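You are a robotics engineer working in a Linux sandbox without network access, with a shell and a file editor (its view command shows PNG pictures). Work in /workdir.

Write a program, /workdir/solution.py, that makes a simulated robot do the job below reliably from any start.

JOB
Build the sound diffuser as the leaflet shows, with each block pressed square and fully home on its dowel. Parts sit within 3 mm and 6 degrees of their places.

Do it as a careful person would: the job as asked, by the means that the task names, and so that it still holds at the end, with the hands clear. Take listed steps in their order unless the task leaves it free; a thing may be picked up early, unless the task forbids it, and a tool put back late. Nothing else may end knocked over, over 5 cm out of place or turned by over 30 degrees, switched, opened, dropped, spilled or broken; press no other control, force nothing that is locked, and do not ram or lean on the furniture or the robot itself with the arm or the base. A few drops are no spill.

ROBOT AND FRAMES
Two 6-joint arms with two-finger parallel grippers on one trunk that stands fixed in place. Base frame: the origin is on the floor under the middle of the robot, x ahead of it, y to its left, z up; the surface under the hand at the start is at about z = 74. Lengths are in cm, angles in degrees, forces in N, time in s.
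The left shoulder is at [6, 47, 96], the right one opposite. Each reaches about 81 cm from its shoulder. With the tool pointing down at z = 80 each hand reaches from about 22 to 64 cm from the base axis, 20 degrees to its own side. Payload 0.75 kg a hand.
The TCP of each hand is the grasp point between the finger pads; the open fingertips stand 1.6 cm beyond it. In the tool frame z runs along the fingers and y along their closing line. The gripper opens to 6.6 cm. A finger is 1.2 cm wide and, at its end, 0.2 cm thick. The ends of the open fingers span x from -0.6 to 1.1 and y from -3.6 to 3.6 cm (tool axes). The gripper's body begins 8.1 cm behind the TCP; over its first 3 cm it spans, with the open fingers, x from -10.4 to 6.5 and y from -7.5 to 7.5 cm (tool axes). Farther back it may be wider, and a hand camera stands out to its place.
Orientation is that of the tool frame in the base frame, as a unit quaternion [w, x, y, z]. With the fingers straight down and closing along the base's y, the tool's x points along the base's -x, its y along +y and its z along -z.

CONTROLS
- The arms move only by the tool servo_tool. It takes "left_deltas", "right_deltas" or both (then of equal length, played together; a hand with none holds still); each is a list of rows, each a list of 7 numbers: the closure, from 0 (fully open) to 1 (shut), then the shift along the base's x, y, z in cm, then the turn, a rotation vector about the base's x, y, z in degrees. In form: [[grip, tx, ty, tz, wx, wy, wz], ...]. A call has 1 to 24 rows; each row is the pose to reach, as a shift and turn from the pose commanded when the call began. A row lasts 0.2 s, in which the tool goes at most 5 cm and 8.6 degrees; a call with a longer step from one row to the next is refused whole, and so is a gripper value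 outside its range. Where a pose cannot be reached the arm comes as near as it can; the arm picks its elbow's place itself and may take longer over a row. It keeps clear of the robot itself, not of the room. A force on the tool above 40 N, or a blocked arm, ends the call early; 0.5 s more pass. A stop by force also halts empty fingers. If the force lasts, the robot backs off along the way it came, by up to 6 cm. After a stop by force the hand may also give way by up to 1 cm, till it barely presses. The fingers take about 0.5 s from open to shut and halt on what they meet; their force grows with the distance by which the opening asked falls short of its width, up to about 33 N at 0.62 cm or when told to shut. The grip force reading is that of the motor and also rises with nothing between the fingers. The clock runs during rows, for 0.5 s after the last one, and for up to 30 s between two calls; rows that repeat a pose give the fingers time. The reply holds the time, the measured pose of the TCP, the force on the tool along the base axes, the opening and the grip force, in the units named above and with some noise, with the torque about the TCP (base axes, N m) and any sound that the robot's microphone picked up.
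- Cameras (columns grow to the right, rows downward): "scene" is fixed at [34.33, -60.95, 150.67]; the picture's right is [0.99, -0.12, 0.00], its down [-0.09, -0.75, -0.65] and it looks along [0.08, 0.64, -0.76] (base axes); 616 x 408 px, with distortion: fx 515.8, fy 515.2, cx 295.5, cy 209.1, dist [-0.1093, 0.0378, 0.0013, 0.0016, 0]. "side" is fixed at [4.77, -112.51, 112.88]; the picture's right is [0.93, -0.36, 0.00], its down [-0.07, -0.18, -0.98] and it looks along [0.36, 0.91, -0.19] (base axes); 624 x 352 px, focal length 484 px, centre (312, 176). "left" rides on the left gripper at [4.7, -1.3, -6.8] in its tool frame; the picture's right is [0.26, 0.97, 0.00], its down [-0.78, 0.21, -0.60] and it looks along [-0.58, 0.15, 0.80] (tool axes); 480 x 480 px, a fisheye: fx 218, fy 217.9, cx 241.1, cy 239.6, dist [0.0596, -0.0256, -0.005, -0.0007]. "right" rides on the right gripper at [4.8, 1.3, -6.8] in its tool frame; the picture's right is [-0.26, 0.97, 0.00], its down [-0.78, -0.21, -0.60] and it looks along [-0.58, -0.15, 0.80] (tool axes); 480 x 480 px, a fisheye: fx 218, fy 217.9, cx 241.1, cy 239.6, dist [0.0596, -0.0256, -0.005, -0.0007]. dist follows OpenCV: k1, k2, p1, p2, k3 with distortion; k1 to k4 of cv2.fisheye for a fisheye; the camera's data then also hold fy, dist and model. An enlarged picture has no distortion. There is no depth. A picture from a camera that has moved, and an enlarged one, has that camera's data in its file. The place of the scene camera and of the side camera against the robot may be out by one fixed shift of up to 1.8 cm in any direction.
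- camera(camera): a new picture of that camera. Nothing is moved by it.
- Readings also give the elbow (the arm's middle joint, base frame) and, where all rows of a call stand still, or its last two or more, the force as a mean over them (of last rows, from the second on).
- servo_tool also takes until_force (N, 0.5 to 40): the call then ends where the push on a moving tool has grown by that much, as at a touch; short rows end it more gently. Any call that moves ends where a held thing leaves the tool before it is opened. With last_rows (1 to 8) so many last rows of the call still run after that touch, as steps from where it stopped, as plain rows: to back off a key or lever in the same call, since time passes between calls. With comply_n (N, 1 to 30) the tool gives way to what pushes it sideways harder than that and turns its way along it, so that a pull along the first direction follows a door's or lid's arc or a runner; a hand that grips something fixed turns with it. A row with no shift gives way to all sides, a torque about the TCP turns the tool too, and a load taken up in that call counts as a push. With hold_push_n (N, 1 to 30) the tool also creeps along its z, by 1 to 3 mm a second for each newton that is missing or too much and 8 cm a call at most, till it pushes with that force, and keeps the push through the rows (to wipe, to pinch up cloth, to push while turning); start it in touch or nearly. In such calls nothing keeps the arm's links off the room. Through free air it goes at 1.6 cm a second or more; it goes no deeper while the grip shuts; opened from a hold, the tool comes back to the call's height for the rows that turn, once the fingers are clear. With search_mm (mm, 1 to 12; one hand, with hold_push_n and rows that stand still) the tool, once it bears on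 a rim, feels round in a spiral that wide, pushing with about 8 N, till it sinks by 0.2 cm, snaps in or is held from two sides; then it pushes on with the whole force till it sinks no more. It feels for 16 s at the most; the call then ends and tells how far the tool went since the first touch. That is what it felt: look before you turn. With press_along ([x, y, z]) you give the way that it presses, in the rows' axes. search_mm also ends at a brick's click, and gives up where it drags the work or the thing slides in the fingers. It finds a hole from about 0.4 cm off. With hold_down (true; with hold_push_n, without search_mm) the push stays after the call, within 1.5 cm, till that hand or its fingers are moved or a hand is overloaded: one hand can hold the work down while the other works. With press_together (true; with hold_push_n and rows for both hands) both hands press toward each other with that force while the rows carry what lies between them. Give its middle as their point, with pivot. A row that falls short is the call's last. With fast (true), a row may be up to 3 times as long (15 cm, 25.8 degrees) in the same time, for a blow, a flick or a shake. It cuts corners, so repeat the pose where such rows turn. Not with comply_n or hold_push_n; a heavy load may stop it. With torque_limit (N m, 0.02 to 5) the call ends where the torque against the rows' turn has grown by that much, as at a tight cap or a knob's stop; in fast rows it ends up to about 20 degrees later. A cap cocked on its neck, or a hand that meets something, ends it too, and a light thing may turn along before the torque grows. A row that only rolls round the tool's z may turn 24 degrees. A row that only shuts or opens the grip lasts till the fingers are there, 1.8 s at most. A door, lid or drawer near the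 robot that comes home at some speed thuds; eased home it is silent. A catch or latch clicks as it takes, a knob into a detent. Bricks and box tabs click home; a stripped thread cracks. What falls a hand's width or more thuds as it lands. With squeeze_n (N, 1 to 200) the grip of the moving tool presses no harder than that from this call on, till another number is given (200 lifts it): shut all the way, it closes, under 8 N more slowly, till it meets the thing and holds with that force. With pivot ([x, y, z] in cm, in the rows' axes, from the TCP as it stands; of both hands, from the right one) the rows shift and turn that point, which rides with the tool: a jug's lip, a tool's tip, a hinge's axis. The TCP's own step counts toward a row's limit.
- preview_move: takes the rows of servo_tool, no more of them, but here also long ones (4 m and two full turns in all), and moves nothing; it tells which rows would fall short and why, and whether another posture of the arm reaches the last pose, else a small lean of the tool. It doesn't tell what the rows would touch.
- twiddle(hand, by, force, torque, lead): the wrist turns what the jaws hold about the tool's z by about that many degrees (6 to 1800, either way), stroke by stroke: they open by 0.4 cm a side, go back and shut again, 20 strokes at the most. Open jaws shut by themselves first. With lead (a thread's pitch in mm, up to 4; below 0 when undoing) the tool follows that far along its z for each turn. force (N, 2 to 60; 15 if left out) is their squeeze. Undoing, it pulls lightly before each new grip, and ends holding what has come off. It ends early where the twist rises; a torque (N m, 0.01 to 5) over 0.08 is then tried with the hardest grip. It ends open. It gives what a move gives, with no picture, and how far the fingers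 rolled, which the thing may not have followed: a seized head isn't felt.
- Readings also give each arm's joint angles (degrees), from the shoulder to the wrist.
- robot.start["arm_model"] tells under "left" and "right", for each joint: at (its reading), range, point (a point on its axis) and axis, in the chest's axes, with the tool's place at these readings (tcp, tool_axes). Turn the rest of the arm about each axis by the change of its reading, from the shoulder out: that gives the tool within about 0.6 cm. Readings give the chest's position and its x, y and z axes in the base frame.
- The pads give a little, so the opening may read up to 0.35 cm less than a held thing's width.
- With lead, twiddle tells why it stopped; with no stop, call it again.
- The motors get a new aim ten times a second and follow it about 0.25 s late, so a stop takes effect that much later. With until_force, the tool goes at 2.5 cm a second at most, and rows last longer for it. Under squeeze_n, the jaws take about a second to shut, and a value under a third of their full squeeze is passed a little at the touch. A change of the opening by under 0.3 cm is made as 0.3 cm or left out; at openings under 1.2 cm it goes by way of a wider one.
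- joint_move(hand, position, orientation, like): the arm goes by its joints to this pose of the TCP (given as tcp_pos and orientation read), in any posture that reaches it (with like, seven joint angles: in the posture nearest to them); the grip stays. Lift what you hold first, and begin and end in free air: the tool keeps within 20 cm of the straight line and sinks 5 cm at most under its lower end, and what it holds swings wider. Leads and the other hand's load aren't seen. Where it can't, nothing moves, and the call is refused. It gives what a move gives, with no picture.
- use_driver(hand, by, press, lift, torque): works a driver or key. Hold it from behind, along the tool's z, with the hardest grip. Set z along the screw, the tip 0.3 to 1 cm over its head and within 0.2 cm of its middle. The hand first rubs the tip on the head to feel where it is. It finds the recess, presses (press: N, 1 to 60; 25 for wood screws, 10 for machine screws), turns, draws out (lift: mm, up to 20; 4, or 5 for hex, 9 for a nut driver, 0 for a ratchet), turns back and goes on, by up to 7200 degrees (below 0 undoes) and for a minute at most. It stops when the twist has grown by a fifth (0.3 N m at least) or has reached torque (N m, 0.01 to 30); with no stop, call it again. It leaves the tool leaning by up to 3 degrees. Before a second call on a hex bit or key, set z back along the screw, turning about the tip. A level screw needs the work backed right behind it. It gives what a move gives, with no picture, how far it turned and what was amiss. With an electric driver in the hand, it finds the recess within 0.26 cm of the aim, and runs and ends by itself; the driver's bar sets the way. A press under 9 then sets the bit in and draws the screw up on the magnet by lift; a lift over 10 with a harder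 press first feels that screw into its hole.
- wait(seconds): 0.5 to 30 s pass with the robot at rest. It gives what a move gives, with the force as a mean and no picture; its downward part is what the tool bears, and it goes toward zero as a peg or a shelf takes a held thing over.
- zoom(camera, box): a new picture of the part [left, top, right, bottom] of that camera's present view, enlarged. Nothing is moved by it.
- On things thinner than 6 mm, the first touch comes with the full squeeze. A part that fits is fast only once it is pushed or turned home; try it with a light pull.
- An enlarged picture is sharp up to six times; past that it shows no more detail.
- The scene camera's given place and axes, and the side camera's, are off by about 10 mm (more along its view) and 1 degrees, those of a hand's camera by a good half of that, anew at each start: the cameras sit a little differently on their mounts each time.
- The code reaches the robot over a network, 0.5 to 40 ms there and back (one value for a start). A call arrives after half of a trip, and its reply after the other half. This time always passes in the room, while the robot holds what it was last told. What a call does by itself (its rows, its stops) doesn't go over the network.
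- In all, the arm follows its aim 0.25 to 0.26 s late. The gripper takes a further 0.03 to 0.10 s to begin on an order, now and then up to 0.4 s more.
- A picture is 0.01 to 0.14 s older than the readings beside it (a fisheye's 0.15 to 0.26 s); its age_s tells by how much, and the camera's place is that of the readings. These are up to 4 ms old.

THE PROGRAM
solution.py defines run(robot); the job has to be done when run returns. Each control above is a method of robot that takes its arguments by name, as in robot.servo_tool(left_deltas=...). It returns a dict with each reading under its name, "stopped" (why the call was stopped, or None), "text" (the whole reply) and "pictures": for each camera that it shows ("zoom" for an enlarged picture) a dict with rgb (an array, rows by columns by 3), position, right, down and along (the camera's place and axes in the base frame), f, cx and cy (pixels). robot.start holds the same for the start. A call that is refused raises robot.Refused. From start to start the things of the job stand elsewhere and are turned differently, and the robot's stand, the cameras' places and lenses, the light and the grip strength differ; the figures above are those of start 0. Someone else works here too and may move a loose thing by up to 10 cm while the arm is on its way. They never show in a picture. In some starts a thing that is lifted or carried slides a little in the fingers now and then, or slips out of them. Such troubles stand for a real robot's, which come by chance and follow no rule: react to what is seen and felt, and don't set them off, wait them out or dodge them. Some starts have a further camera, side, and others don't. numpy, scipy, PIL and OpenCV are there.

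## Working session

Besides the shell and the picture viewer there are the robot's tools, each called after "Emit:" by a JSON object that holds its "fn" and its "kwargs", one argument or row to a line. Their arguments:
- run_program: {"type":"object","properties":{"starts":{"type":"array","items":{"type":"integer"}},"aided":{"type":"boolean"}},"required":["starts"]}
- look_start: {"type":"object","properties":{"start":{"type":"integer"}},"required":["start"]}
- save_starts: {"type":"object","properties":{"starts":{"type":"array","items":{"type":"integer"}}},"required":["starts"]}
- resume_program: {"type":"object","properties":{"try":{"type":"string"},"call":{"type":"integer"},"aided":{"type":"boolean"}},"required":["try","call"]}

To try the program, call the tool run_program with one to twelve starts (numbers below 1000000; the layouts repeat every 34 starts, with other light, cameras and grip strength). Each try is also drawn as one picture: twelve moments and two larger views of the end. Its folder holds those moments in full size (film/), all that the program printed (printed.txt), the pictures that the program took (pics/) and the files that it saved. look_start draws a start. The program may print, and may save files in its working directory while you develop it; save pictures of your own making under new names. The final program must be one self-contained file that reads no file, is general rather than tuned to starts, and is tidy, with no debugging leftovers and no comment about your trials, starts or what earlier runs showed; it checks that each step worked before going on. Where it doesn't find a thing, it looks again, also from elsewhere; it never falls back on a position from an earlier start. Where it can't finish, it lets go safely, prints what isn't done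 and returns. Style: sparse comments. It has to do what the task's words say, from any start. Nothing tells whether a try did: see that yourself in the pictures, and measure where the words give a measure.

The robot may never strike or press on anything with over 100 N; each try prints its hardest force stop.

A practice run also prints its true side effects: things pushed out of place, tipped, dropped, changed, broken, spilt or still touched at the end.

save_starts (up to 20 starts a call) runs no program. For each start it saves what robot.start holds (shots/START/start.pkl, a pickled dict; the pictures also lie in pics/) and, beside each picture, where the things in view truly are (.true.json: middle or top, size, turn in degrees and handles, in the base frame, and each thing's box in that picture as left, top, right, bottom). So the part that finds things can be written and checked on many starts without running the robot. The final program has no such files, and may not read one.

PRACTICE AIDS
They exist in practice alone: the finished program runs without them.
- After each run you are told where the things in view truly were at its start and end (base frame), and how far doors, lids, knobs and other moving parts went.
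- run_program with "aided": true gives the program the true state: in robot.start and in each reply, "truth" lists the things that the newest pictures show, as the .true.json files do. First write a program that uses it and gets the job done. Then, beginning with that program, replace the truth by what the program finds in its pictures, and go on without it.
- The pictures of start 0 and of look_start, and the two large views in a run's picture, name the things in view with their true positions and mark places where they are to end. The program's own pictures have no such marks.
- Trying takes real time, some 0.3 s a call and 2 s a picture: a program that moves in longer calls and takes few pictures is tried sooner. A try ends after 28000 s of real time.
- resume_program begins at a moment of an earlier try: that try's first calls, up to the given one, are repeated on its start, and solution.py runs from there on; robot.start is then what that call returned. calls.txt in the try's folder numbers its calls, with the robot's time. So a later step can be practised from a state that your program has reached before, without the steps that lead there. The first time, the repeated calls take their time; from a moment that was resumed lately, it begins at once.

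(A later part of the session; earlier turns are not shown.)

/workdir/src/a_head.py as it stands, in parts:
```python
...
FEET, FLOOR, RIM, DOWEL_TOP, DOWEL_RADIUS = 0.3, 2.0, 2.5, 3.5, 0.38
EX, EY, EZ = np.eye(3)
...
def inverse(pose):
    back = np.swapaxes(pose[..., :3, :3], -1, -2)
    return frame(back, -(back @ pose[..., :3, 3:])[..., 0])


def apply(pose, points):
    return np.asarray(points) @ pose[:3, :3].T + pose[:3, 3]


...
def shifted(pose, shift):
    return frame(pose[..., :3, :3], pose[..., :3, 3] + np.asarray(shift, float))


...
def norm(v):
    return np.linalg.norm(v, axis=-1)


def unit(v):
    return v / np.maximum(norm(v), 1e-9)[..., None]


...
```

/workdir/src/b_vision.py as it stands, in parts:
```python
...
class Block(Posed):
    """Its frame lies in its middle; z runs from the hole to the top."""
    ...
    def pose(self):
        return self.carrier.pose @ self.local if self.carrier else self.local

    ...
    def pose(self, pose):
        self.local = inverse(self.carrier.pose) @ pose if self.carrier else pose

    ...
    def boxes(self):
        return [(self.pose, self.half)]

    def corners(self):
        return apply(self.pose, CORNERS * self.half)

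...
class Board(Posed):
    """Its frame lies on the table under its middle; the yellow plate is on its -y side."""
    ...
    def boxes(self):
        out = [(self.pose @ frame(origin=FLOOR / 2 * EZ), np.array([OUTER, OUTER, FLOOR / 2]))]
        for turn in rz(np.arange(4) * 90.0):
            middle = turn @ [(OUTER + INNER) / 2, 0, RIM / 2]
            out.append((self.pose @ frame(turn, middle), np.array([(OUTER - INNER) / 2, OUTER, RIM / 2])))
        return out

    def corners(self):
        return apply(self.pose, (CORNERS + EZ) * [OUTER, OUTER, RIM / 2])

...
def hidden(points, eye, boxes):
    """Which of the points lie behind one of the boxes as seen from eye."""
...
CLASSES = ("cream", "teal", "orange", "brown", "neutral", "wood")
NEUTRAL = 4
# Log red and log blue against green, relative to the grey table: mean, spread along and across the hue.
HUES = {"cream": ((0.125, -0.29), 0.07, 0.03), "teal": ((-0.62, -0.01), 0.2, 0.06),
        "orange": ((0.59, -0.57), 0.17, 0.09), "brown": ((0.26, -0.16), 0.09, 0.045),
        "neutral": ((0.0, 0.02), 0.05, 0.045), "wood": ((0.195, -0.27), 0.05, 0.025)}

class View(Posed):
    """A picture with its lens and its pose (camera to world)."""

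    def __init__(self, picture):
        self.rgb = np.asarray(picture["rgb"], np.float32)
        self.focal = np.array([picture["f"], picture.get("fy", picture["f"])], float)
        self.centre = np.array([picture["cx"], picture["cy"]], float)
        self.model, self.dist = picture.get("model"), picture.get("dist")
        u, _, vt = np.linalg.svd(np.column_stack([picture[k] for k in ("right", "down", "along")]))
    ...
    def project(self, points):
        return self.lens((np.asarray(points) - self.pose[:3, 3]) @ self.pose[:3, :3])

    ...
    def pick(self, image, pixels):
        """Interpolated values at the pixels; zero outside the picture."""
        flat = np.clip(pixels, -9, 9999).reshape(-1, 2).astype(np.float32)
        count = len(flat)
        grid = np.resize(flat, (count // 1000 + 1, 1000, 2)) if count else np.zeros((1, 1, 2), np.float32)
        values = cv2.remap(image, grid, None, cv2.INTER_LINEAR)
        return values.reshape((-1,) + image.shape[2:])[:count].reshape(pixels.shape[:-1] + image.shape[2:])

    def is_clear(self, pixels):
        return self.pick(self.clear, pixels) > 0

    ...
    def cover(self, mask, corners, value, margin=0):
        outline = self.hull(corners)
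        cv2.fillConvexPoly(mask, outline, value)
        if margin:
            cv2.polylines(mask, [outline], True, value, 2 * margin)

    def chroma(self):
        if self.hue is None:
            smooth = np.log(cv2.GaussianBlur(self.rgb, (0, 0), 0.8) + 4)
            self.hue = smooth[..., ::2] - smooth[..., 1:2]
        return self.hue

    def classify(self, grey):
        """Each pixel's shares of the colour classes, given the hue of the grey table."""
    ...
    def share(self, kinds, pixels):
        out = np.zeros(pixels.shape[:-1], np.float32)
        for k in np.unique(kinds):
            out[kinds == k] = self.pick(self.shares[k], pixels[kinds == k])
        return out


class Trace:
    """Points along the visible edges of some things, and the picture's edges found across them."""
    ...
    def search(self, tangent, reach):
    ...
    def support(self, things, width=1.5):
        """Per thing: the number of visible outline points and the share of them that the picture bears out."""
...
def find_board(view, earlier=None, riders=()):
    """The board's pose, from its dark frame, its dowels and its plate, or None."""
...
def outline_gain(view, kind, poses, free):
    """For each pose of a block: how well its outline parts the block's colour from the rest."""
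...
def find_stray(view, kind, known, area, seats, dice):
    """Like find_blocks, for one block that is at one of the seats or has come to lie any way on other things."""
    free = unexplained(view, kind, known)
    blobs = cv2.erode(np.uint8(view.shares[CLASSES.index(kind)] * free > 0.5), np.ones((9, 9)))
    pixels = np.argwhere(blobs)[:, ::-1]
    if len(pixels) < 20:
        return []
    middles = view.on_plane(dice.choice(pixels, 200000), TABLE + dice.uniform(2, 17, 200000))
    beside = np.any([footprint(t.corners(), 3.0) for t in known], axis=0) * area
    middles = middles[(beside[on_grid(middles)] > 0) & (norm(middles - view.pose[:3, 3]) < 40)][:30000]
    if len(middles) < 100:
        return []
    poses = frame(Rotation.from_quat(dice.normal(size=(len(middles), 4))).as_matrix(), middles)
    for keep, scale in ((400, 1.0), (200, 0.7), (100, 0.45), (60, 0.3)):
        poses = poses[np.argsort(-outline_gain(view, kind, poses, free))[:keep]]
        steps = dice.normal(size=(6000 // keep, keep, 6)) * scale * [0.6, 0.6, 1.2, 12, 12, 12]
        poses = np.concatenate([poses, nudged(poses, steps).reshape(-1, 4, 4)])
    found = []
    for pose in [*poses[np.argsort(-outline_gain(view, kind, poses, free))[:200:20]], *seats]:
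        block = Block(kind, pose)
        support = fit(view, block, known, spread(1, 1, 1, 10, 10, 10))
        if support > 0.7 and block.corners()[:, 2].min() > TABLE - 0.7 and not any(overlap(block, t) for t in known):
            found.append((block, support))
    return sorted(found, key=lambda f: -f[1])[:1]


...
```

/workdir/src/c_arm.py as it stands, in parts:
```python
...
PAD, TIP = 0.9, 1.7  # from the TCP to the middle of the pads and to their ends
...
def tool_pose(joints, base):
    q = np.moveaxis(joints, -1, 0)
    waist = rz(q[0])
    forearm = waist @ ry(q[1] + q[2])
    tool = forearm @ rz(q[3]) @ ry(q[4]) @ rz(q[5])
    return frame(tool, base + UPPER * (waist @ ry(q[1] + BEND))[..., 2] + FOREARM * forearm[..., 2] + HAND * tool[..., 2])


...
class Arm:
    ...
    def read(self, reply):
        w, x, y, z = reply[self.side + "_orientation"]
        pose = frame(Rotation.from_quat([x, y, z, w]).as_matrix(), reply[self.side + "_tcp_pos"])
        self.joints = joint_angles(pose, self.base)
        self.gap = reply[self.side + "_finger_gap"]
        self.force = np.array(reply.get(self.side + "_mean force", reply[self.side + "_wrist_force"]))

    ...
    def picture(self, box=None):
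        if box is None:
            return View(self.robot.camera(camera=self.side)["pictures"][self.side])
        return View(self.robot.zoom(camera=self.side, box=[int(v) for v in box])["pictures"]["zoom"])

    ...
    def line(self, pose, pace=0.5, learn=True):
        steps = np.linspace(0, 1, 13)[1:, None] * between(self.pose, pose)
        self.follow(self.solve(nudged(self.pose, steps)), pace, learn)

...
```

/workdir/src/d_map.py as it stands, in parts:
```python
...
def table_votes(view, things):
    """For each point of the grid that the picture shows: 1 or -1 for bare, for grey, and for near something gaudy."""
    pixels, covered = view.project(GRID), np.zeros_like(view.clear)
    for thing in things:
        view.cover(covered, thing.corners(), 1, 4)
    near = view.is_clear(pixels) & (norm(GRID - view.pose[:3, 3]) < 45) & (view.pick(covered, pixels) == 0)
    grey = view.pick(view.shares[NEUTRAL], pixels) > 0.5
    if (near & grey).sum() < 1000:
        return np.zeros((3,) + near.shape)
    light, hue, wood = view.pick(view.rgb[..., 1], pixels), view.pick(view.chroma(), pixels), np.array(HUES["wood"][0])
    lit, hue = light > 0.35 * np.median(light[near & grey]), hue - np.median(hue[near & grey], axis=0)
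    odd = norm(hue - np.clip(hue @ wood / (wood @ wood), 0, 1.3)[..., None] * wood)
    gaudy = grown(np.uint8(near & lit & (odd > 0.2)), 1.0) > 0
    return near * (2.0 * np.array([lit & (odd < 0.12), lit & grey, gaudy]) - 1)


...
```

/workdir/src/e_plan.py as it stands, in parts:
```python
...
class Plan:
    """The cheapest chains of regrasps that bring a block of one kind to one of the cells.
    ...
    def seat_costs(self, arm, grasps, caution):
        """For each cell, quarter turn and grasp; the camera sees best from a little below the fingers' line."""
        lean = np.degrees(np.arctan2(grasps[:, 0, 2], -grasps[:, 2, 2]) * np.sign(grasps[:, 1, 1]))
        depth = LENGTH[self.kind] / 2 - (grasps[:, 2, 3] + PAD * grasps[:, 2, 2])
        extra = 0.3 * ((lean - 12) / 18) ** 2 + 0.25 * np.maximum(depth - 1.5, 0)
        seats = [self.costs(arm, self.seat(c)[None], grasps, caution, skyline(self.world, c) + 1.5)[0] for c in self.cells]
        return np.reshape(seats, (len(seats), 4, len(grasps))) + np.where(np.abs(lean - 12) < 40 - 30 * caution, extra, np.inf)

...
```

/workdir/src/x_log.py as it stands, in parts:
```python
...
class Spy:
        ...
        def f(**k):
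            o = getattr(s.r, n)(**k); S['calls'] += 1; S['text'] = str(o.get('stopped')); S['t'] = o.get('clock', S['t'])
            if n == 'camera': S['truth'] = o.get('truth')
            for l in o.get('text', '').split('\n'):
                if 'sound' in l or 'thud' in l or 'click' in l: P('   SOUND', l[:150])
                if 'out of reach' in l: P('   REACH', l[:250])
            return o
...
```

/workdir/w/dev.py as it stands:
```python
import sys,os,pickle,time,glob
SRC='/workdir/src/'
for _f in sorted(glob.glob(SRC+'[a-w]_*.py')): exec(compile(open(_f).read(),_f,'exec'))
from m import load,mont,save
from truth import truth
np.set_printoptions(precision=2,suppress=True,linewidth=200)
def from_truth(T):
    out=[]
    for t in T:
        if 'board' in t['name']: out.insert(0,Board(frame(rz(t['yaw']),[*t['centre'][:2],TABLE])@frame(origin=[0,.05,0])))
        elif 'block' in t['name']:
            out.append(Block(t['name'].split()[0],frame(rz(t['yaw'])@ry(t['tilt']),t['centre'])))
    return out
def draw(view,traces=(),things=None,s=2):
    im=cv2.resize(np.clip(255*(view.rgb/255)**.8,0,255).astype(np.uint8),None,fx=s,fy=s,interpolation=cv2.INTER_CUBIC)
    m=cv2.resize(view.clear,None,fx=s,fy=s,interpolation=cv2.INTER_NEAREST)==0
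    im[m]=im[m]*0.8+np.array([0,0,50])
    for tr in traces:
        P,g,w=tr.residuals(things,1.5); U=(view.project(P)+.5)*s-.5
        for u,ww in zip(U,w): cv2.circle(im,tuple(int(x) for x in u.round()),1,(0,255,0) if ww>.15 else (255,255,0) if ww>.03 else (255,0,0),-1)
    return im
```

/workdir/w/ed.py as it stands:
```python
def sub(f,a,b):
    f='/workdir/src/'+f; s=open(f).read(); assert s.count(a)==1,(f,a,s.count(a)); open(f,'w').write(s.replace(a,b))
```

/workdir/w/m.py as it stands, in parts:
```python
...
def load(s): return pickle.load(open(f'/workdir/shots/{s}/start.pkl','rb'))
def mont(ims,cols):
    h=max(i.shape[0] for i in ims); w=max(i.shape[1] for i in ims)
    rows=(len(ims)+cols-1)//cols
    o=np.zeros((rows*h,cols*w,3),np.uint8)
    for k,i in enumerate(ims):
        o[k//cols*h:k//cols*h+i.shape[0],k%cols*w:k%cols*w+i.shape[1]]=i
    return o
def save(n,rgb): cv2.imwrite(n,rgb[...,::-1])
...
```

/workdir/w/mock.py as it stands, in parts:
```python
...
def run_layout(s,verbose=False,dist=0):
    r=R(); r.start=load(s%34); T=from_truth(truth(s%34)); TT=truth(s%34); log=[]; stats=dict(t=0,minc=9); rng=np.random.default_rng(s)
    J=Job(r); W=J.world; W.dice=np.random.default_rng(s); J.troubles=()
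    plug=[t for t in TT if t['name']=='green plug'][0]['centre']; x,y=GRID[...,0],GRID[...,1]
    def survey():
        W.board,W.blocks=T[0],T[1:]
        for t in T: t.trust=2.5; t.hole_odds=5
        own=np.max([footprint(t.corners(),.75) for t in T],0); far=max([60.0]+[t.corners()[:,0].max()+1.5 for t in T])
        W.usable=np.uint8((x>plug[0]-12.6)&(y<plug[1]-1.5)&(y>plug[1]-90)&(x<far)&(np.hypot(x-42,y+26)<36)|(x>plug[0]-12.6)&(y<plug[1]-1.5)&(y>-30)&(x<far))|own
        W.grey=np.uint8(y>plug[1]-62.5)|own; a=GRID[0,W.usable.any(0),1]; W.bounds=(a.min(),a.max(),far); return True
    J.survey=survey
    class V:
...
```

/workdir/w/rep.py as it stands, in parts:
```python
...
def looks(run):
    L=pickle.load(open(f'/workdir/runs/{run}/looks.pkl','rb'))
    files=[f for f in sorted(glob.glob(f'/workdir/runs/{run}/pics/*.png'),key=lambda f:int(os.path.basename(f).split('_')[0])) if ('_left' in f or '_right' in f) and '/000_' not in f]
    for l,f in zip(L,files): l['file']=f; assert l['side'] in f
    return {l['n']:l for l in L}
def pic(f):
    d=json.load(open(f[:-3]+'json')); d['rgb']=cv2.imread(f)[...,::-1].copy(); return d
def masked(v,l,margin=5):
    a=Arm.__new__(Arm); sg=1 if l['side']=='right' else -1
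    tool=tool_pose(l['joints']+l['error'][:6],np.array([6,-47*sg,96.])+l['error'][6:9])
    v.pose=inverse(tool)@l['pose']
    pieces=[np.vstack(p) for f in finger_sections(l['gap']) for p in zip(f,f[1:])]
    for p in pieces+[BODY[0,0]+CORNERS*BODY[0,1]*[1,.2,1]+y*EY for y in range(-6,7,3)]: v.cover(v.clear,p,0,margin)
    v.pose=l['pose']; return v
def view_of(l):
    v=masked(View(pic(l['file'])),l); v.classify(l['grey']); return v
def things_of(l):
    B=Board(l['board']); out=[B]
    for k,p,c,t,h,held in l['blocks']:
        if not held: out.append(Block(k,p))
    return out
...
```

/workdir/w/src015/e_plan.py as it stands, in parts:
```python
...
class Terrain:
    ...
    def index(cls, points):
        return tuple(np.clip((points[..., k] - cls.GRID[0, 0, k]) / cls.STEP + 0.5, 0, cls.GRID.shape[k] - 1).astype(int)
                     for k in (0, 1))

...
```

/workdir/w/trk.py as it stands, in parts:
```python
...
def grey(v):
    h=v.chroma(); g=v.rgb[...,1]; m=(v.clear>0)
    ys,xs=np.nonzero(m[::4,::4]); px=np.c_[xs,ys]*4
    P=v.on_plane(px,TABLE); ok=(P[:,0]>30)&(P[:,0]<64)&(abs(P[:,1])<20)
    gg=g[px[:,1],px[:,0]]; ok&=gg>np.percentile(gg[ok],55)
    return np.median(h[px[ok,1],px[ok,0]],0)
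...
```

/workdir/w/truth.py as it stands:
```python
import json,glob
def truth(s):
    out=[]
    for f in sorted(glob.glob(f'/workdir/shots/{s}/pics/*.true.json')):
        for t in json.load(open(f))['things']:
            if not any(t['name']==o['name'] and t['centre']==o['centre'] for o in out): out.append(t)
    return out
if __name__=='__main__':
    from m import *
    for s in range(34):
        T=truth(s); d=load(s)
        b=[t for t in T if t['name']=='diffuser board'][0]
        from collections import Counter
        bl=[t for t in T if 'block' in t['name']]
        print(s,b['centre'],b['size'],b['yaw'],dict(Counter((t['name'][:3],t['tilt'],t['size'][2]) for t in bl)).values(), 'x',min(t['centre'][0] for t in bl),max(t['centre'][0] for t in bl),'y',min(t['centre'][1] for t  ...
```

```bash
cd /workdir; grep -h -A45 "TROUBLE operands" runs/021_start2/out.txt | head -45 | grep -A3 "find_stray\|ValueError" | cut -c1-200| head -12; cd w; cat > t1.py <<'E'
from rep import *
L=looks('021_start6')
for n in (30,31,32,33): print(n,[(t['centre'],t['yaw']) for t in L[n]['truth'] if 'board' in t['name']],L[n]['board'][:2,3])
import re
ims=[]
for run in ('021_start35','021_start2','021_start5'):
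    L=looks(run); lines=open(f'../runs/{run}/out.txt').read().split('\n'); k=0
    for i,l in enumerate(lines):
        m=re.search(r'drop (brown|orange)\((.*?),(.*?),(.*?)\)',l)
        if m and float(l[:4])>250:
            k+=1
            if k%2==0 and run!='021_start5': continue
            n=int(re.search(r' v(\d+)',[x for x in lines[i:] if ' v' in x][0])[1]); p=np.array([float(x) for x in m.groups()[1:]])
            v=view_of(L[n]); T=things_of(L[n-1]); b=min(T[1:],key=lambda b:norm(b.pose[:3,3]-p)); tr=Trace(v,[b],[x for t in T for x in t.boxes()],3)
            im=draw(v,[tr],[b],s=2); c=np.clip((v.project(p)+.5)*2,110,850).astype(int); im=im[c[1]-110:c[1]+110,c[0]-110:c[0]+110].copy()
            hue=v.pick(v.chroma(),v.project(p[None]))[0]-L[n]['grey']
            cv2.putText(im,f'{run[9:]} v{n} {m[1]} {hue}',(2,12),0,.4,(255,255,255)); ims.append(im)
save('a.png',mont(ims[:21],7))
E
python t1.py
```

```text
    strays = find_stray(view, kind, known, self.area, seats, self.dice)
  File "solution.py", line 682, in find_stray
    poses = np.concatenate([poses, nudged(poses, steps).reshape(-1, 4, 4)])
                                   ~~~~~~^^^^^^^^^^^^^^
  File "solution.py", line 79, in nudged
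--
ValueError: operands could not be broadcast together with remapped shapes [original->remapped]: (15,400,3,3)->(15,400,newaxis,newaxis) (154,3,3)->(154,newaxis,newaxis)  and requested shape (3,3)

 970 SEARCH 2 [4, 3, 4, 2] board 2.5
 972    v177 c619 r n14 sup 0.79/95 slack 0.03/0.06
30 [([48.9, -1.5, 75.7], -90.0)] [49.22 -1.19]
31 [([44.1, -3.5, 75.7], -92.0)] [44.36 -3.25]
32 [([32.8, -8.9, 75.7], -95.0)] [33.01 -8.68]
33 [([32.8, -8.9, 75.7], -95.0)] [33.01 -8.67]Traceback (most recent call last):
  File "/workdir/w/t1.py", line 7, in <module>
    L=looks(run); lines=open(f'../runs/{run}/out.txt').read().split('\n'); k=0
  File "/workdir/w/rep.py", line 6, in looks
    for l,f in zip(L,files): l['file']=f; assert l['side'] in f
                                                 ^^^^^^^^^^^^^^
AssertionError
```

View /workdir/w/a.png

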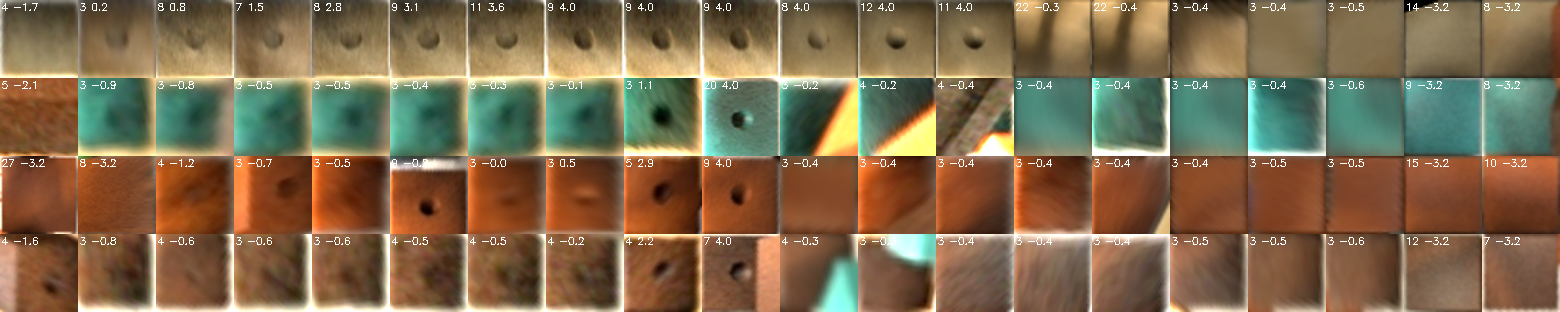

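```bash
cd /workdir/w; python - <<'E'
s=open('rep.py').read()
s=s.replace("    for l,f in zip(L,files): l['file']=f; assert l['side'] in f\n","""    it=iter(files)
    for l in L:
        sg=1 if l['side']=='right' else -1; p=apply(tool_pose(l['joints'],np.array([6,-47*sg,96.])),[4.75,1.3*sg,-6.8])
        l['file']=next(f for f in it if l['side'] in f and norm(p-json.load(open(f[:-3]+'json'))['position'])<1.8)
""")
open('rep.py','w').write(s)
E
python t1.py >/dev/null
```

```text
(no output)
```

View /workdir/w/a.png

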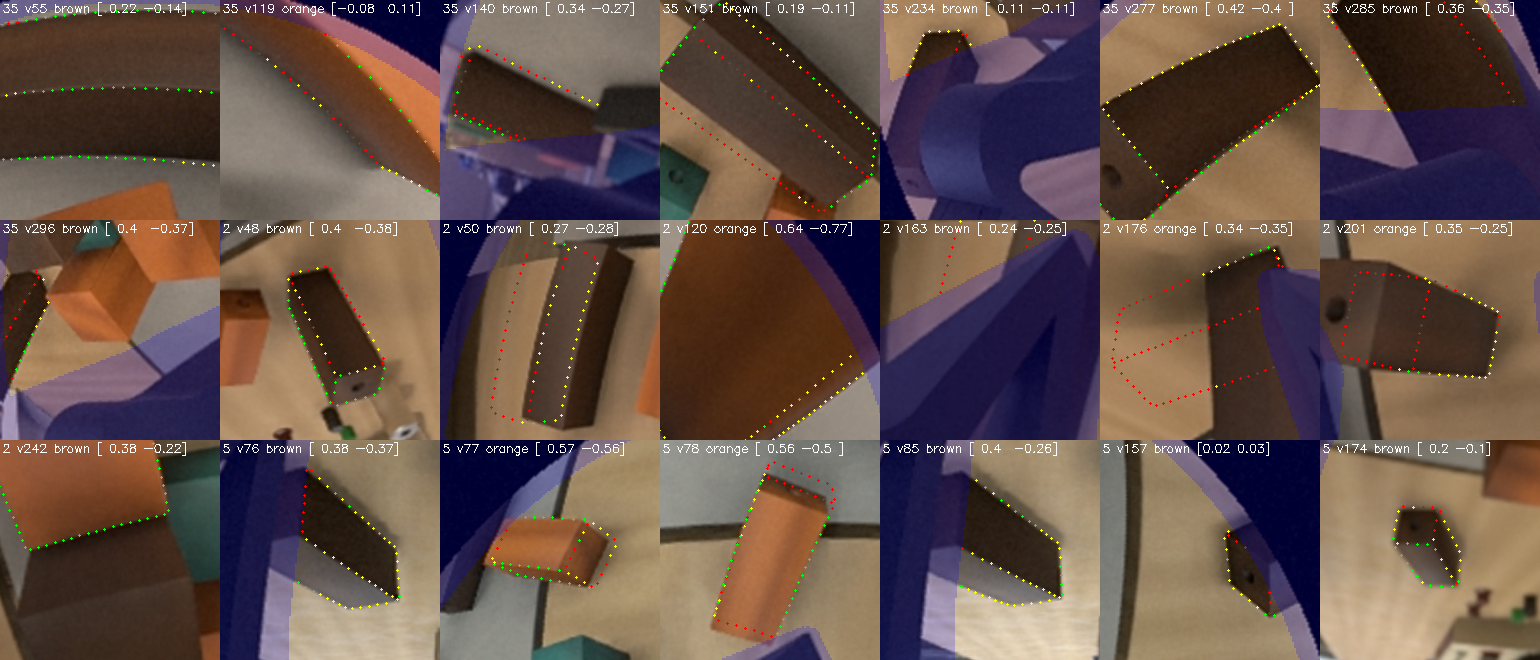

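```bash
cd /workdir/src; sed -n 232,254p b_vision.py; cd ../w; cat > cols.py <<'E'
from rep import *
def cols(run):
    L=looks(run); out=[]; rng=np.random.default_rng(0)
    for n,l in L.items():
        if l['board'] is None or not l['truth'] or n<6 or n%3: continue
        v=masked(View(pic(l['file'])),l,10); T=things_of(l); TB=[b for b in from_truth(l['truth']) if b.kind!='board']
        held=[Block(b[0],b[1]) for b in l['blocks'] if b[5]]; boxes=[x for t in T+held for x in t.boxes()]
        lum=np.log(cv2.GaussianBlur(v.rgb,(0,0),.8)+4); ref=np.percentile(lum[...,1][v.clear>0],75); hue=v.chroma()-l['grey']
        def add(k,P,cond=1):
            px=v.project(P); ok=v.is_clear(px)&~hidden(P,v.pose[:3,3],boxes)&(norm(P-v.pose[:3,3])<45)
            for d in ([.5,0,0],[-.5,0,0],[0,.5,0],[0,-.5,0],[0,0,.5]): ok&=~hidden(P+d,v.pose[:3,3],[x for x in boxes if x[0] is not cond])
            px=px[ok]; out.append(np.c_[np.full(len(px),k),v.pick(hue.astype(np.float32),px),v.pick(lum[...,1],px)-ref,v.pick(v.rgb[...,1],px),P[ok][:,1]])
        for b in T[1:]+held:
            if not any(t.kind==b.kind and norm(t.pose[:3,3]-b.pose[:3,3])<1.2 for t in TB): continue
            P=rng.uniform(-1,1,(60,3))*(b.half-.6); ax=rng.integers(0,3,60); P[np.arange(60),ax]=b.half[ax]*rng.choice([-1,1],60)
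            add(CLASSES.index(b.kind),apply(b.pose,P),b.pose)
        dy=T[0].pose[1,3]*0+[t for t in L[6]['truth']+L[10]['truth']+L[11]['truth']+L[12]['truth'] if 'green plug' in t['name']][0]['centre'][1]-30.5
        add(4,np.c_[rng.uniform(33,62,60),rng.uniform(-27,20,60)+dy,np.full(60,74)]); add(5,np.c_[rng.uniform(33,62,60),rng.uniform(-55,-36,60)+dy,np.full(60,74)])
        B=T[0]; P=rng.uniform(-9,9,(30,3)); P[:,2]=RIM; P[:,0]=rng.choice([-9,9],30); add(6,apply(B.pose,P))
    return np.vstack(out)
for r in sys.argv[1:]:
    try: np.save(f'cols_{r}.npy',cols(r))
    except Exception as e: print(r,e)
E
export OMP_NUM_THREADS=1; (python cols.py 019_start{0,1,8,9} 021_start{35,2,3} & python cols.py 020_start{1,15,26,4} 021_start{5,6,7}; wait); cat > t4.py <<'E'
from dev import *
D=np.vstack([np.load(f) for f in glob.glob('cols_*.npy')]); rng=np.random.default_rng(0); print(np.bincount(D[:,0].astype(int)))
C=[(200,170,0),(0,170,170),(255,100,0),(90,40,20),(150,150,150),(230,0,230),(0,0,255)]; ims=[]
S=np.vstack([D[D[:,0]==k][rng.permutation(int((D[:,0]==k).sum()))[:3500]] for k in range(7)]); S=S[rng.permutation(len(S))]
for (i,lo,hi),(j,l2,h2) in (((1,-.3,.95),(2,-1.,.25)),((1,-.3,.95),(3,-2.6,.7)),((2,-1,.25),(3,-2.6,.7))):
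    im=np.full((500,500,3),255,np.uint8); X=lambda v:int((v-lo)/(hi-lo)*500); Y=lambda v:int(499-(v-l2)/(h2-l2)*500)
    for v in np.arange(-3,1,.2): cv2.line(im,(X(v),0),(X(v),500),(225,225,225)); cv2.line(im,(0,Y(v)),(500,Y(v)),(225,225,225)); cv2.putText(im,'%.1f'%v,(X(v),495),0,.35,(0,0,0)); cv2.putText(im,'%.1f'%v,(0,Y(v)),0,.35,(0,0,0))
    for r in S:
        x,y=X(r[i]),Y(r[j])
        if 0<=x<500 and 0<=y<500: im[y:y+2,x:x+1]=C[int(r[0])]
    ims.append(im)
save('a.png',mont(ims,3))
E
python t4.py
```

```text
        return self.hue

    def classify(self, grey):
        """Each pixel's shares of the colour classes, given the hue of the grey table."""
        hue = self.chroma() - np.float32(grey)
        grain = (1.0 / (self.rgb[..., 1] + 8)) ** 2
        odds = []
        for name in CLASSES:
            mean, along, across = HUES[name]
            way = unit(np.array(mean))
            off = hue - np.float32(mean)
            a, b = off @ np.float32(way), off @ np.float32([-way[1], way[0]])
            va, vb = along ** 2 + grain, across ** 2 + grain
            odds.append((1 + (a * a / va + b * b / vb) / 6) ** -4 / np.sqrt(va * vb))
        total = sum(odds) + 0.05
        self.shares = [np.float32(o / total) for o in odds]

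    def share(self, kinds, pixels):
        out = np.zeros(pixels.shape[:-1], np.float32)
        for k in np.unique(kinds):
            out[kinds == k] = self.pick(self.shares[k], pixels[kinds == k])
        return out

[34193 22457 29413 24029 12531  5846  9147]
```

View /workdir/w/a.png

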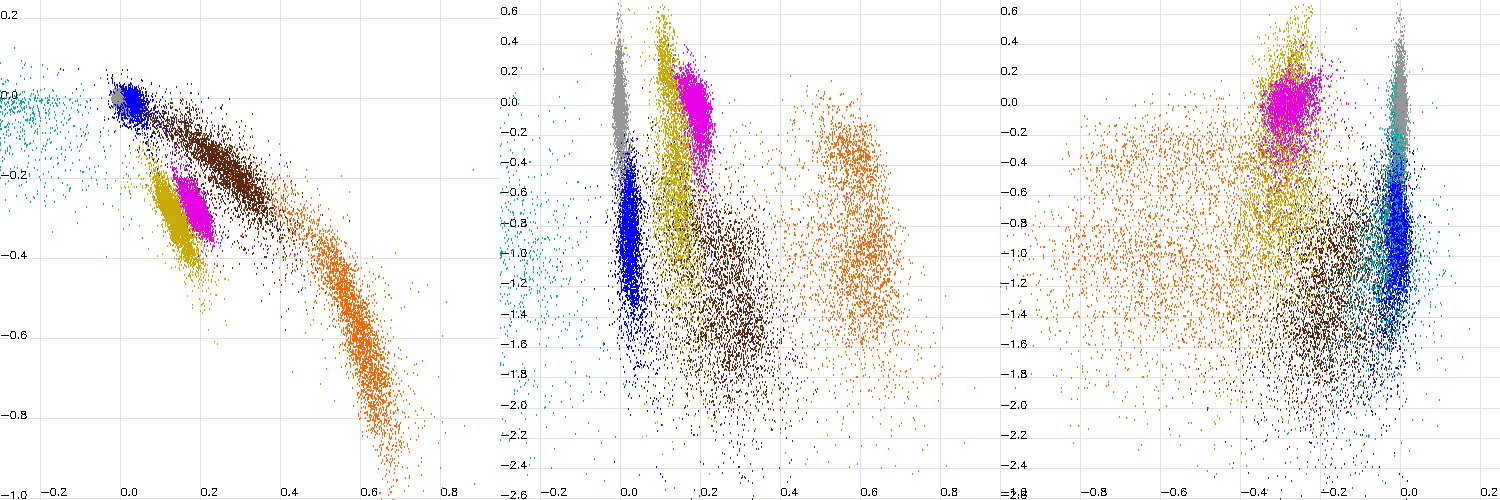

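```bash
cd /workdir/w; cat > t5.py <<'E'
from dev import *
D=np.vstack([np.load(f) for f in glob.glob('cols_*.npy')]); K=D[:,0].astype(int); X=D[:,1:4]; G=D[:,4]; wood=D[:,5]<-40
def tfit(x,nu=6):
    m=np.median(x,0); C=np.cov(x.T)
    for _ in range(20):
        d=x-m; w=(nu+3)/(nu+np.einsum('ij,jk,ik->i',d,np.linalg.inv(C),d)); m=w@x/w.sum(); C=(d.T*w)@d/len(x)
    s=np.sqrt(C.diagonal()); R=C/np.outer(s,s); return m.round(2),s.round(3),R[[0,0,1],[1,2,2]].round(2)
groups=[('cream',K==0),('teal',K==1),('teal w',(K==1)&wood),('orange',K==2),('orange w',(K==2)&wood),('brown',(K==3)&~wood),('brown w',(K==3)&wood),('brown w dark',(K==3)&wood&(X[:,2]<-1.4)),('table',K==4),('board',K==6),('wood',K==5)]
if len(sys.argv)<2:
  for n,m in groups: print(n,m.sum(),*tfit(X[m]))
def old():
    o=[]; grain=(1/(G+8))**2
    for mean,al,ac in (((0.125,-0.29),.07,.03),((-.62,-.01),.2,.06),((.59,-.57),.17,.09),((.26,-.16),.09,.045),((0,.02),.05,.045),((.195,-.27),.05,.025)):
        w=unit(np.array(mean)); off=X[:,:2]-mean; a,b=off@w,off@[-w[1],w[0]]; va,vb=al**2+grain,ac**2+grain; o.append((1+(a*a/va+b*b/vb)/6)**-4/np.sqrt(va*vb))
    return np.array(o)/(sum(o)+.05)
def show(S):
    for n,m in groups:
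        k=K[m][0]; k=4 if k==6 else k; print('%-13s'%n,S[:,m].mean(1),'low %.3f'%(S[k,m]<.3).mean())
if len(sys.argv)<2: show(old())
else:
    v=View.__new__(View); v.rgb=np.float32(np.stack([G]*3,-1))[None]; v.hue=np.float32(X[None,:,:2]); v.lightness=lambda:np.float32(X[None,:,2]); v.classify([0,0]); show(np.array(v.shares)[:,0])
E
python t5.py
```

```text
cream 34193 [ 0.14 -0.29 -0.35] [0.03 0.05 0.46] [-0.82 -0.46  0.26]
teal 22457 [-0.52 -0.02 -0.73] [0.15 0.04 0.45] [-0.21 -0.18  0.44]
teal w 909 [-0.52 -0.06 -0.68] [0.17 0.06 0.37] [-0.51 -0.29  0.6 ]
orange 29413 [ 0.58 -0.55 -0.88] [0.08 0.15 0.43] [-0.88 -0.16  0.06]
orange w 1159 [ 0.62 -0.64 -0.79] [0.08 0.18 0.36] [-0.9  -0.55  0.55]
brown 21748 [ 0.26 -0.17 -1.28] [0.07 0.07 0.37] [-0.84 -0.32  0.31]
brown w 2281 [ 0.28 -0.21 -1.23] [0.09 0.11 0.42] [-0.84 -0.73  0.71]
brown w dark 886 [ 0.35 -0.32 -1.71] [0.07 0.09 0.24] [-0.66 -0.14  0.12]
table 12531 [-0. -0. -0.] [0.01 0.01 0.17] [-0.46 -0.26  0.18]
board 9147 [ 0.03 -0.01 -0.86] [0.01 0.02 0.27] [-0.38 -0.27  0.2 ]
wood 5846 [ 0.19 -0.28 -0.02] [0.02 0.03 0.13] [-0.69 -0.5   0.25]
cream         [0.8  0.   0.01 0.01 0.   0.18] low 0.022
teal          [0.01 0.94 0.   0.   0.04 0.  ] low 0.036
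teal w        [0.05 0.89 0.   0.01 0.04 0.01] low 0.089
orange        [0.   0.   0.88 0.11 0.   0.  ] low 0.092
orange w      [0.   0.   0.94 0.04 0.01 0.  ] low 0.029
brown         [0.02 0.   0.04 0.78 0.05 0.1 ] low 0.079
brown w       [0.03 0.   0.16 0.6  0.04 0.17] low 0.288
brown w dark  [0.04 0.   0.33 0.41 0.   0.21] low 0.466
table         [0.   0.   0.   0.01 0.98 0.  ] low 0.001
board         [0.02 0.01 0.   0.04 0.92 0.01] low 0.024
wood          [0.12 0.   0.01 0.03 0.   0.85] low 0.011
```

```bash
cd /workdir/w; cp ../src/b_vision.py b_old.py; python - <<'E'
from ed import sub
s=open('/workdir/src/b_vision.py').read()
a=s[s.index('# Log red and log blue'):s.index('class View(')]
sub('b_vision.py',a,'''# Log red and log blue against green, relative to the grey table, and log lightness relative to the picture.
# Rows of class, means, spreads and correlations; the second brown is that in the light from the wooden table.
SHADES = (("cream", (0.135, -0.29, -0.35), (0.035, 0.06, 0.6), (-0.65, -0.35, 0.2)),
          ("teal", (-0.55, -0.03, -0.75), (0.2, 0.065, 0.6), (-0.2, -0.15, 0.35)),
          ("orange", (0.58, -0.56, -0.85), (0.09, 0.17, 0.5), (-0.8, -0.2, 0.1)),
          ("brown", (0.26, -0.17, -1.25), (0.075, 0.075, 0.45), (-0.75, -0.35, 0.35)),
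          ("brown", (0.36, -0.33, -1.75), (0.07, 0.09, 0.35), (-0.6, -0.15, 0.1)),
          ("neutral", (0.0, 0.01, -0.1), (0.04, 0.045, 0.5), (-0.2, 0, 0)),
          ("neutral", (0.015, 0.01, -1.2), (0.04, 0.045, 0.6), (-0.2, 0, 0)),
          ("wood", (0.195, -0.275, -0.1), (0.03, 0.045, 0.35), (-0.55, -0.35, 0.2)))


''')
a=s[s.index('    def classify(self, grey):'):s.index('    def share(self')]
sub('b_vision.py',a,'''    def lightness(self):
        light = np.log(cv2.GaussianBlur(self.rgb[..., 1], (0, 0), 0.8) + 4)
        return light - np.percentile(light[self.clear > 0], 75)

    def classify(self, grey):
        """Each pixel's shares of the colour classes, given the hue of the grey table."""
        colour = np.dstack([self.chroma() - grey, self.lightness()]).astype(np.float32)
        grain = (self.rgb[..., 1:2] + 8) ** -2
        odds = np.zeros((len(CLASSES),) + colour.shape[:2], np.float32)
        for name, mean, spreads, (a, b, c) in SHADES:
            variances, axes = np.linalg.eigh(np.outer(spreads, spreads) * [[1, a, b], [a, 1, c], [b, c, 1]])
            off, variances = (colour - np.float32(mean)) @ np.float32(axes), np.float32(variances) + grain
            odds[CLASSES.index(name)] += (1 + (off * off / variances).sum(-1) / 6) ** -4.5 / np.sqrt(variances.prod(-1))
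        self.shares = odds / (odds.sum(0) + 0.05)

''')
sub('d_map.py','np.array(HUES["wood"][0])','np.array(SHADES[-1][1][:2])')
sub('b_vision.py','''        poses = poses[np.argsort(-outline_gain(view, kind, poses, free))[:keep]]
        steps = dice.normal(size=(6000 // keep, keep, 6))''','''        poses = poses[np.argsort(-outline_gain(view, kind, poses, free))[:keep]]
        steps = dice.normal(size=(6000 // keep, len(poses), 6))''')
E
python t5.py new; grep -n HUES ../src/*.py
```

```text
cream         [0.88 0.   0.   0.02 0.01 0.09] low 0.014
teal          [0.   0.96 0.   0.   0.03 0.  ] low 0.021
teal w        [0.03 0.92 0.   0.   0.03 0.  ] low 0.057
orange        [0.   0.   0.86 0.13 0.   0.  ] low 0.091
orange w      [0.   0.   0.96 0.03 0.01 0.  ] low 0.017
brown         [0.01 0.   0.01 0.91 0.06 0.01] low 0.040
brown w       [0.02 0.   0.02 0.89 0.04 0.04] low 0.049
brown w dark  [0.01 0.   0.02 0.96 0.01 0.  ] low 0.007
table         [0.   0.   0.   0.   0.99 0.  ] low 0.001
board         [0.01 0.   0.   0.03 0.96 0.  ] low 0.014
wood          [0.05 0.   0.   0.01 0.   0.93] low 0.011
```

```bash
cd /workdir/w; cat >> t5.py <<'E'
if len(sys.argv)>1:
    S=np.array(v.shares)[:,0]; m=(K==2)&(S[2]<.3); print(tfit(X[m]),np.percentile(G[m],[10,50,90]))
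E
python t5.py new | tail -1; cat > sup.py <<'E'
from rep import *
import collections
if sys.argv[1]=='old':
    g={}; src=open('b_old.py').read(); exec(src[src.index('HUES = '):src.index('class View(')],globals()); exec('class O:\n'+src[src.index('    def classify('):src.index('    def share(')],globals()); View.classify=O.classify
R=collections.defaultdict(list)
for run in ('021_start35','021_start2','021_start5','020_start4','021_start6','020_start15'):
    L=looks(run)
    for n,l in L.items():
        if n<15 or n%4: continue
        v=view_of(l); T=things_of(l); TB=[b for b in from_truth(l['truth']) if b.kind!='board']
        for b in l['blocks']:
            if b[5]: v.cover(v.clear,Block(b[0],b[1]).corners(),0,4)
        c,s=Trace(v,T,[x for t in T for x in t.boxes()],2).support(T)
        for t,cc,ss in zip(T,c,s):
            if cc>15 and (t.kind=='board' or any(u.kind==t.kind and norm(u.pose[:3,3]-t.pose[:3,3])<1.2 for u in TB)): R[t.kind+(' w' if t.pose[1,3]<-42 else '')].append(ss)
for k in sorted(R): r=np.array(R[k]); print(sys.argv[1],k,len(r),'mean %.2f <.55 %.3f <.4 %.3f'%(r.mean(),(r<.55).mean(),(r<.4).mean()))
E
export OMP_NUM_THREADS=1; python sup.py old > m1.txt & python sup.py new > m2.txt; wait; paste m1.txt m2.txt
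```

```text
(array([ 0.36, -0.23, -1.09]), array([0.09, 0.08, 0.49]), array([-0.81, -0.7 ,  0.57])) [14.16 37.72 80.26]
old board 325 mean 0.78 <.55 0.043 <.4 0.000	new board 325 mean 0.79 <.55 0.034 <.4 0.000
old brown 309 mean 0.92 <.55 0.006 <.4 0.003	new brown 309 mean 0.92 <.55 0.006 <.4 0.003
old brown w 31 mean 0.74 <.55 0.194 <.4 0.000	new brown w 31 mean 0.93 <.55 0.000 <.4 0.000
old cream 411 mean 0.92 <.55 0.005 <.4 0.000	new cream 411 mean 0.92 <.55 0.007 <.4 0.000
old orange 427 mean 0.90 <.55 0.012 <.4 0.000	new orange 427 mean 0.88 <.55 0.021 <.4 0.002
old orange w 15 mean 0.93 <.55 0.000 <.4 0.000	new orange w 15 mean 0.97 <.55 0.000 <.4 0.000
old teal 322 mean 0.92 <.55 0.006 <.4 0.003	new teal 322 mean 0.93 <.55 0.003 <.4 0.003
old teal w 3 mean 0.95 <.55 0.000 <.4 0.000	new teal w 3 mean 0.97 <.55 0.000 <.4 0.000
```

```bash
cd /workdir/w; python - <<'E'
from ed import sub
sub('b_vision.py','''          ("brown", (0.26,''','''          ("orange", (0.47, -0.34, -0.9), (0.08, 0.09, 0.5), (-0.8, -0.4, 0.3)),
          ("brown", (0.26,''')
sub('b_vision.py','the second brown is that in the light from the wooden table.','second rows stand for sheen, warm light and dark grey.')
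E
python t5.py new | grep "orange\|brown"; OMP_NUM_THREADS=1 python sup.py new | grep "orange\|brown"; awk '$1>=400 && $1<=436' ../runs/021_start5/out.txt | cut -c1-200 | grep -v "line miss"
```

```text
orange        [0.   0.   0.92 0.07 0.   0.  ] low 0.044
orange w      [0.   0.   0.97 0.02 0.01 0.  ] low 0.013
brown         [0.01 0.   0.05 0.87 0.06 0.01] low 0.043
brown w       [0.02 0.   0.06 0.84 0.04 0.04] low 0.052
brown w dark  [0.01 0.   0.07 0.91 0.01 0.  ] low 0.008
new brown 309 mean 0.92 <.55 0.006 <.4 0.003
new brown w 31 mean 0.93 <.55 0.000 <.4 0.000
new orange 427 mean 0.92 <.55 0.007 <.4 0.000
new orange w 15 mean 0.97 <.55 0.000 <.4 0.000
 403    v075 c264 r n14 sup 0.65/59 slack 0.03/0.07 load 0.92 [-0.    0.03 -0.87] brown(35.9,-46.3,76.0)0.4
 407    drop brown(35.9,-46.3,76.0)
 407    v076 c268 r n13 sup 0.80/191 slack 0.04/0.09 brown(35.9,-46.3,76.0)0.4
 407 SEARCH 0 [4, 3, 4, 2] board 2.5
 413    drop cream(41.3,-28.0,75.5)
 413    drop orange(56.8,-33.9,76.0)
 413    v077 c272 r n13 sup 0.71/203 slack 0.08/0.23 teal(45.1,-39.7,77.0)0.5 +cream(41.4,-27.2,75.5) +orange(57.0,-33.2,76.0)
 413 SEARCH 1 [4, 3, 4, 2] board 2.5
 418    drop cream(41.4,-27.2,75.5)
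 418    drop orange(57.0,-33.2,76.0)
 418    v078 c274 r n15 sup 0.92/202 slack 0.10/0.19 +cream(41.2,-28.1,75.5) +orange(56.7,-33.9,76.0) +orange(35.5,-44.9,76.0) +brown(41.5,-37.9,86.0)
 418 SEARCH 2 [4, 3, 4, 2] board 2.5
 422    v079 c276 r n14 sup 0.72/391 slack 0.04/0.10 brown(41.4,-37.9,86.0)0.1
 422 SEARCH 3 [4, 3, 4, 2] board 2.5
 425    v080 c278 r n14 sup 0.93/409 slack 0.06/0.10
 425 SEARCH 4 [4, 3, 4, 2] board 2.5
 428    v081 c280 r n14 sup 0.95/535 slack 0.08/0.15 +brown(35.6,-49.3,76.0)
 428 SEARCH 5 [4, 3, 4, 2] board 2.5
 431    v082 c282 r n14 sup 0.90/97 slack 0.11/0.21
 431 SEARCH 6 [4, 3, 4, 2] board 2.5
 435    v083 c284 r n14 sup 0.95/227 slack 0.10/0.27 +brown(35.9,-46.1,76.0)
 435 FETCH  right cream(41.2,-28.0,75.5) cost 0.5 tilt 15 open 5.0 hole 8.0 q [ 36.  33. 105. -19.  50. 130.]
```

```bash
cd /workdir; awk '$1>=476 && $1<=700' runs/021_start35/out.txt | grep "FETCH\|PLACE\|SEAT\|load" | cut -c1-150 | head -40; awk '$1<=143' runs/021_start3/out.txt | cut -c1-150 | sed -n 1,17p
```

```text
 476 FETCH  left cream(41.6,10.5,76.0) cost 3.9 tilt 15 open 5.0 hole 8.0 q [-52.  47.  76.  16.  59.  78.]
 497    v092 c313 l n14 sup 0.90/114 slack 0.02/0.04 load 0.97 [0. 0. 0.]
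 497 PLACE lying [48.42  7.65] 0 tilt 15
 511    v093 c317 l n14 sup 0.95/147 slack 0.05/0.20 load 0.93 [0.   0.   0.16]
 516 FETCH  left cream(48.4,7.6,76.0) cost 2.7 tilt 45 open 5.0 hole 8.0 q [-28.  53.  75. -60.  51. -69.]
 528    v097 c331 l n14 sup 0.89/267 slack 0.03/0.08 load 0.98 [0. 0. 0.]
 528 PLACE up [43.58  4.63] 0 tilt 45
 541    v098 c335 l n14 sup 0.74/100 slack 0.02/0.11 load 0.95 [-0.    0.01 -0.02]
 545 FETCH  right cream(43.7,4.6,75.5) cost 0.8 tilt 15 open 5.0 hole 8.0 q [ 52.  65.  40.   7.  60. -19.]
 563    v102 c349 r n14 sup 0.77/123 slack 0.03/0.13 load 0.82 [0. 0. 0.] orange(35.3,5.9,76.0)0.5
 563 PLACE up [49.67 -7.4 ] 0 tilt 15
 568    v103 c351 r n14 sup 0.74/171 slack 0.04/0.11 load 0.97 [-0.01  0.02  0.01] orange(39.7,-3.6,76.0)0.4
 626 FETCH  right cream(49.6,-7.4,75.5) cost 0.5 tilt 15 open 5.0 hole 8.0 q [ 45.  53.  64. -10.  50.  42.]
 638    v119 c392 r n13 sup 0.73/193 slack 0.04/0.15 load 0.94 [0. 0. 0.] orange(39.8,-3.6,76.0)0.3
 638 PLACE up [48.29 -6.44] 0 tilt 15
 640    v120 c394 r n13 sup 0.91/97 slack 0.02/0.10 load 0.94 [-0.    0.    0.04]
 655 FETCH  right cream(48.1,-6.5,75.5) cost 0.5 tilt 15 open 5.0 hole 8.0 q [46. 51. 67. -8. 48. 35.]
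 670    v125 c410 r n14 sup 0.81/189 slack 0.09/0.09 load 0.90 [0. 0. 0.]
 670 PLACE up [49.74 -5.9 ] 0 tilt 15
 672    v126 c412 r n14 sup 0.77/160 slack 0.01/0.06 load 0.95 [ 0.01 -0.   -0.33] orange(39.6,-3.5,76.0)0.5
 676 FETCH  right cream(49.7,-5.8,75.5) cost 0.5 tilt 15 open 5.0 hole 8.0 q [46. 55. 60. -8. 52. 36.]
 684    v130 c424 r n14 sup 0.77/173 slack 0.03/0.07 load 0.94 [0. 0. 0.] orange(39.6,-3.4,76.0)0.6
 684 SEAT (3, 0) cream right tilt 15 q [ 33.  34.  97.  19.  41. -64.]
 689    v131 c426 r n14 sup 0.87/308 slack 0.07/0.11 load 0.89 [ 0.01 -0.02 -0.12] err [-0.05  0.12  3.73  0.39  0.24  0.14]
 690    v132 c428 r n14 sup 0.87/309 slack 0.04/0.07 load 0.95 [ 0.   -0.01  0.37] err [ 0.05  0.13  2.28  0.38 -0.19  0.12]
 696    v133 c433 r n14 sup 0.82/273 slack 0.05/0.03 load 0.92 [ 0.   0.  -0.3] err [-0.05 -0.03  0.11 -0.03  0.6   0.11]
   9    v001 c9 r n10 sup 0.90/462 slack 0.00/0.00
  12    v002 c14 r n11 sup 0.87/344 slack 0.02/0.07
  17    v003 c17 r n11 sup 0.94/150 slack 0.01/0.03
  20    v004 c21 r n12 sup 0.89/362 slack 0.02/0.05
  23    v005 c23 r n12 sup 0.95/301 slack 0.03/0.08
  28    drop teal(41.7,11.9,77.0)
  28    v006 c27 r n14 sup 0.94/335 slack 0.01/0.03
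  32    v007 c32 r n14 sup 0.93/509 slack 0.05/0.07
  47    v008 c36 l n14 sup 0.00/0 slack 0.00/0.00
  49    v009 c38 l n14 sup 0.00/0 slack 0.00/0.00
  53    v010 c40 l n14 sup 0.00/0 slack 0.00/0.00
  57    v011 c42 l n14 sup 0.00/0 slack 0.00/0.00
  60    v012 c44 l n14 sup 0.00/0 slack 0.00/0.00
  64    v013 c46 l n14 sup 0.00/0 slack 0.00/0.00
  69    v014 c50 l n14 sup 0.91/515 slack 0.03/0.10
  83    v015 c54 r n14 sup 0.91/448 slack 0.02/0.09
  86    v016 c56 r n14 sup 0.94/304 slack 0.01/0.04
```

```bash
cd /workdir/w; cat > snap.py <<'E'
from rep import *
import io,zlib
class Up(pickle.Unpickler):
    def persistent_load(s,n): return None if n in('robot','troubles') else globals()[n]
def snap(run,call):
    fs=sorted(glob.glob(f'/workdir/runs/{run}/s*.bin')); f=[x for x in fs if int(x[-8:-4])<=call][-1]
    return Up(io.BytesIO(zlib.decompress(open(f,'rb').read()))).load()
E
cat > t1.py <<'E'
from snap import *
for call in (349,392,410,424):
    J=snap('021_start35',call); a=J.active; W=J.world; P=Plan(W,'cream',*J.errand); g=inverse(a.load.local)
    print(call,'pad in block',apply(g,PAD*EZ),[ (P.seat_costs(a,shifted(g,h*EZ)[None],-.1).min((1,2))) for h in (0,.1,.2)],P.cells)
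L=looks('021_start3'); ims=[]
for n in (8,9,10):
    v=view_of(L[n]); B=Board(L[n]['board']); p=find_board(v,B.pose); print(n,L[n]['grey'],L[7]['grey'],None if p is None else p[:3,3]); ims.append(draw(v,[Trace(v,[B],B.boxes(),2)],[B],s=1))
save('a.png',mont(ims,3))
E
python t1.py
```

```text
349 pad in block [0.07 0.01 0.06] [array([inf, inf]), array([0.19, 0.19]), array([0.16, 0.16])] [(0, 3), (3, 0)]
392 pad in block [ 0.28  0.03 -0.06] [array([inf, inf]), array([inf, inf]), array([0.19, 0.19])] [(0, 3), (3, 0)]
410 pad in block [0.16 0.   0.06] [array([inf, inf]), array([0.19, 0.18]), array([0.16, 0.15])] [(0, 3), (3, 0)]
424 pad in block [-0.04  0.02  0.29] [array([0.15, 0.15]), array([0.12, 0.12]), array([0.09, 0.09])] [(0, 3), (3, 0)]
8 [-0.01 -0.04] [ 0.02 -0.06] None
9 [-0.01 -0.04] [ 0.02 -0.06] None
10 [-0.01 -0.04] [ 0.02 -0.06] None
```

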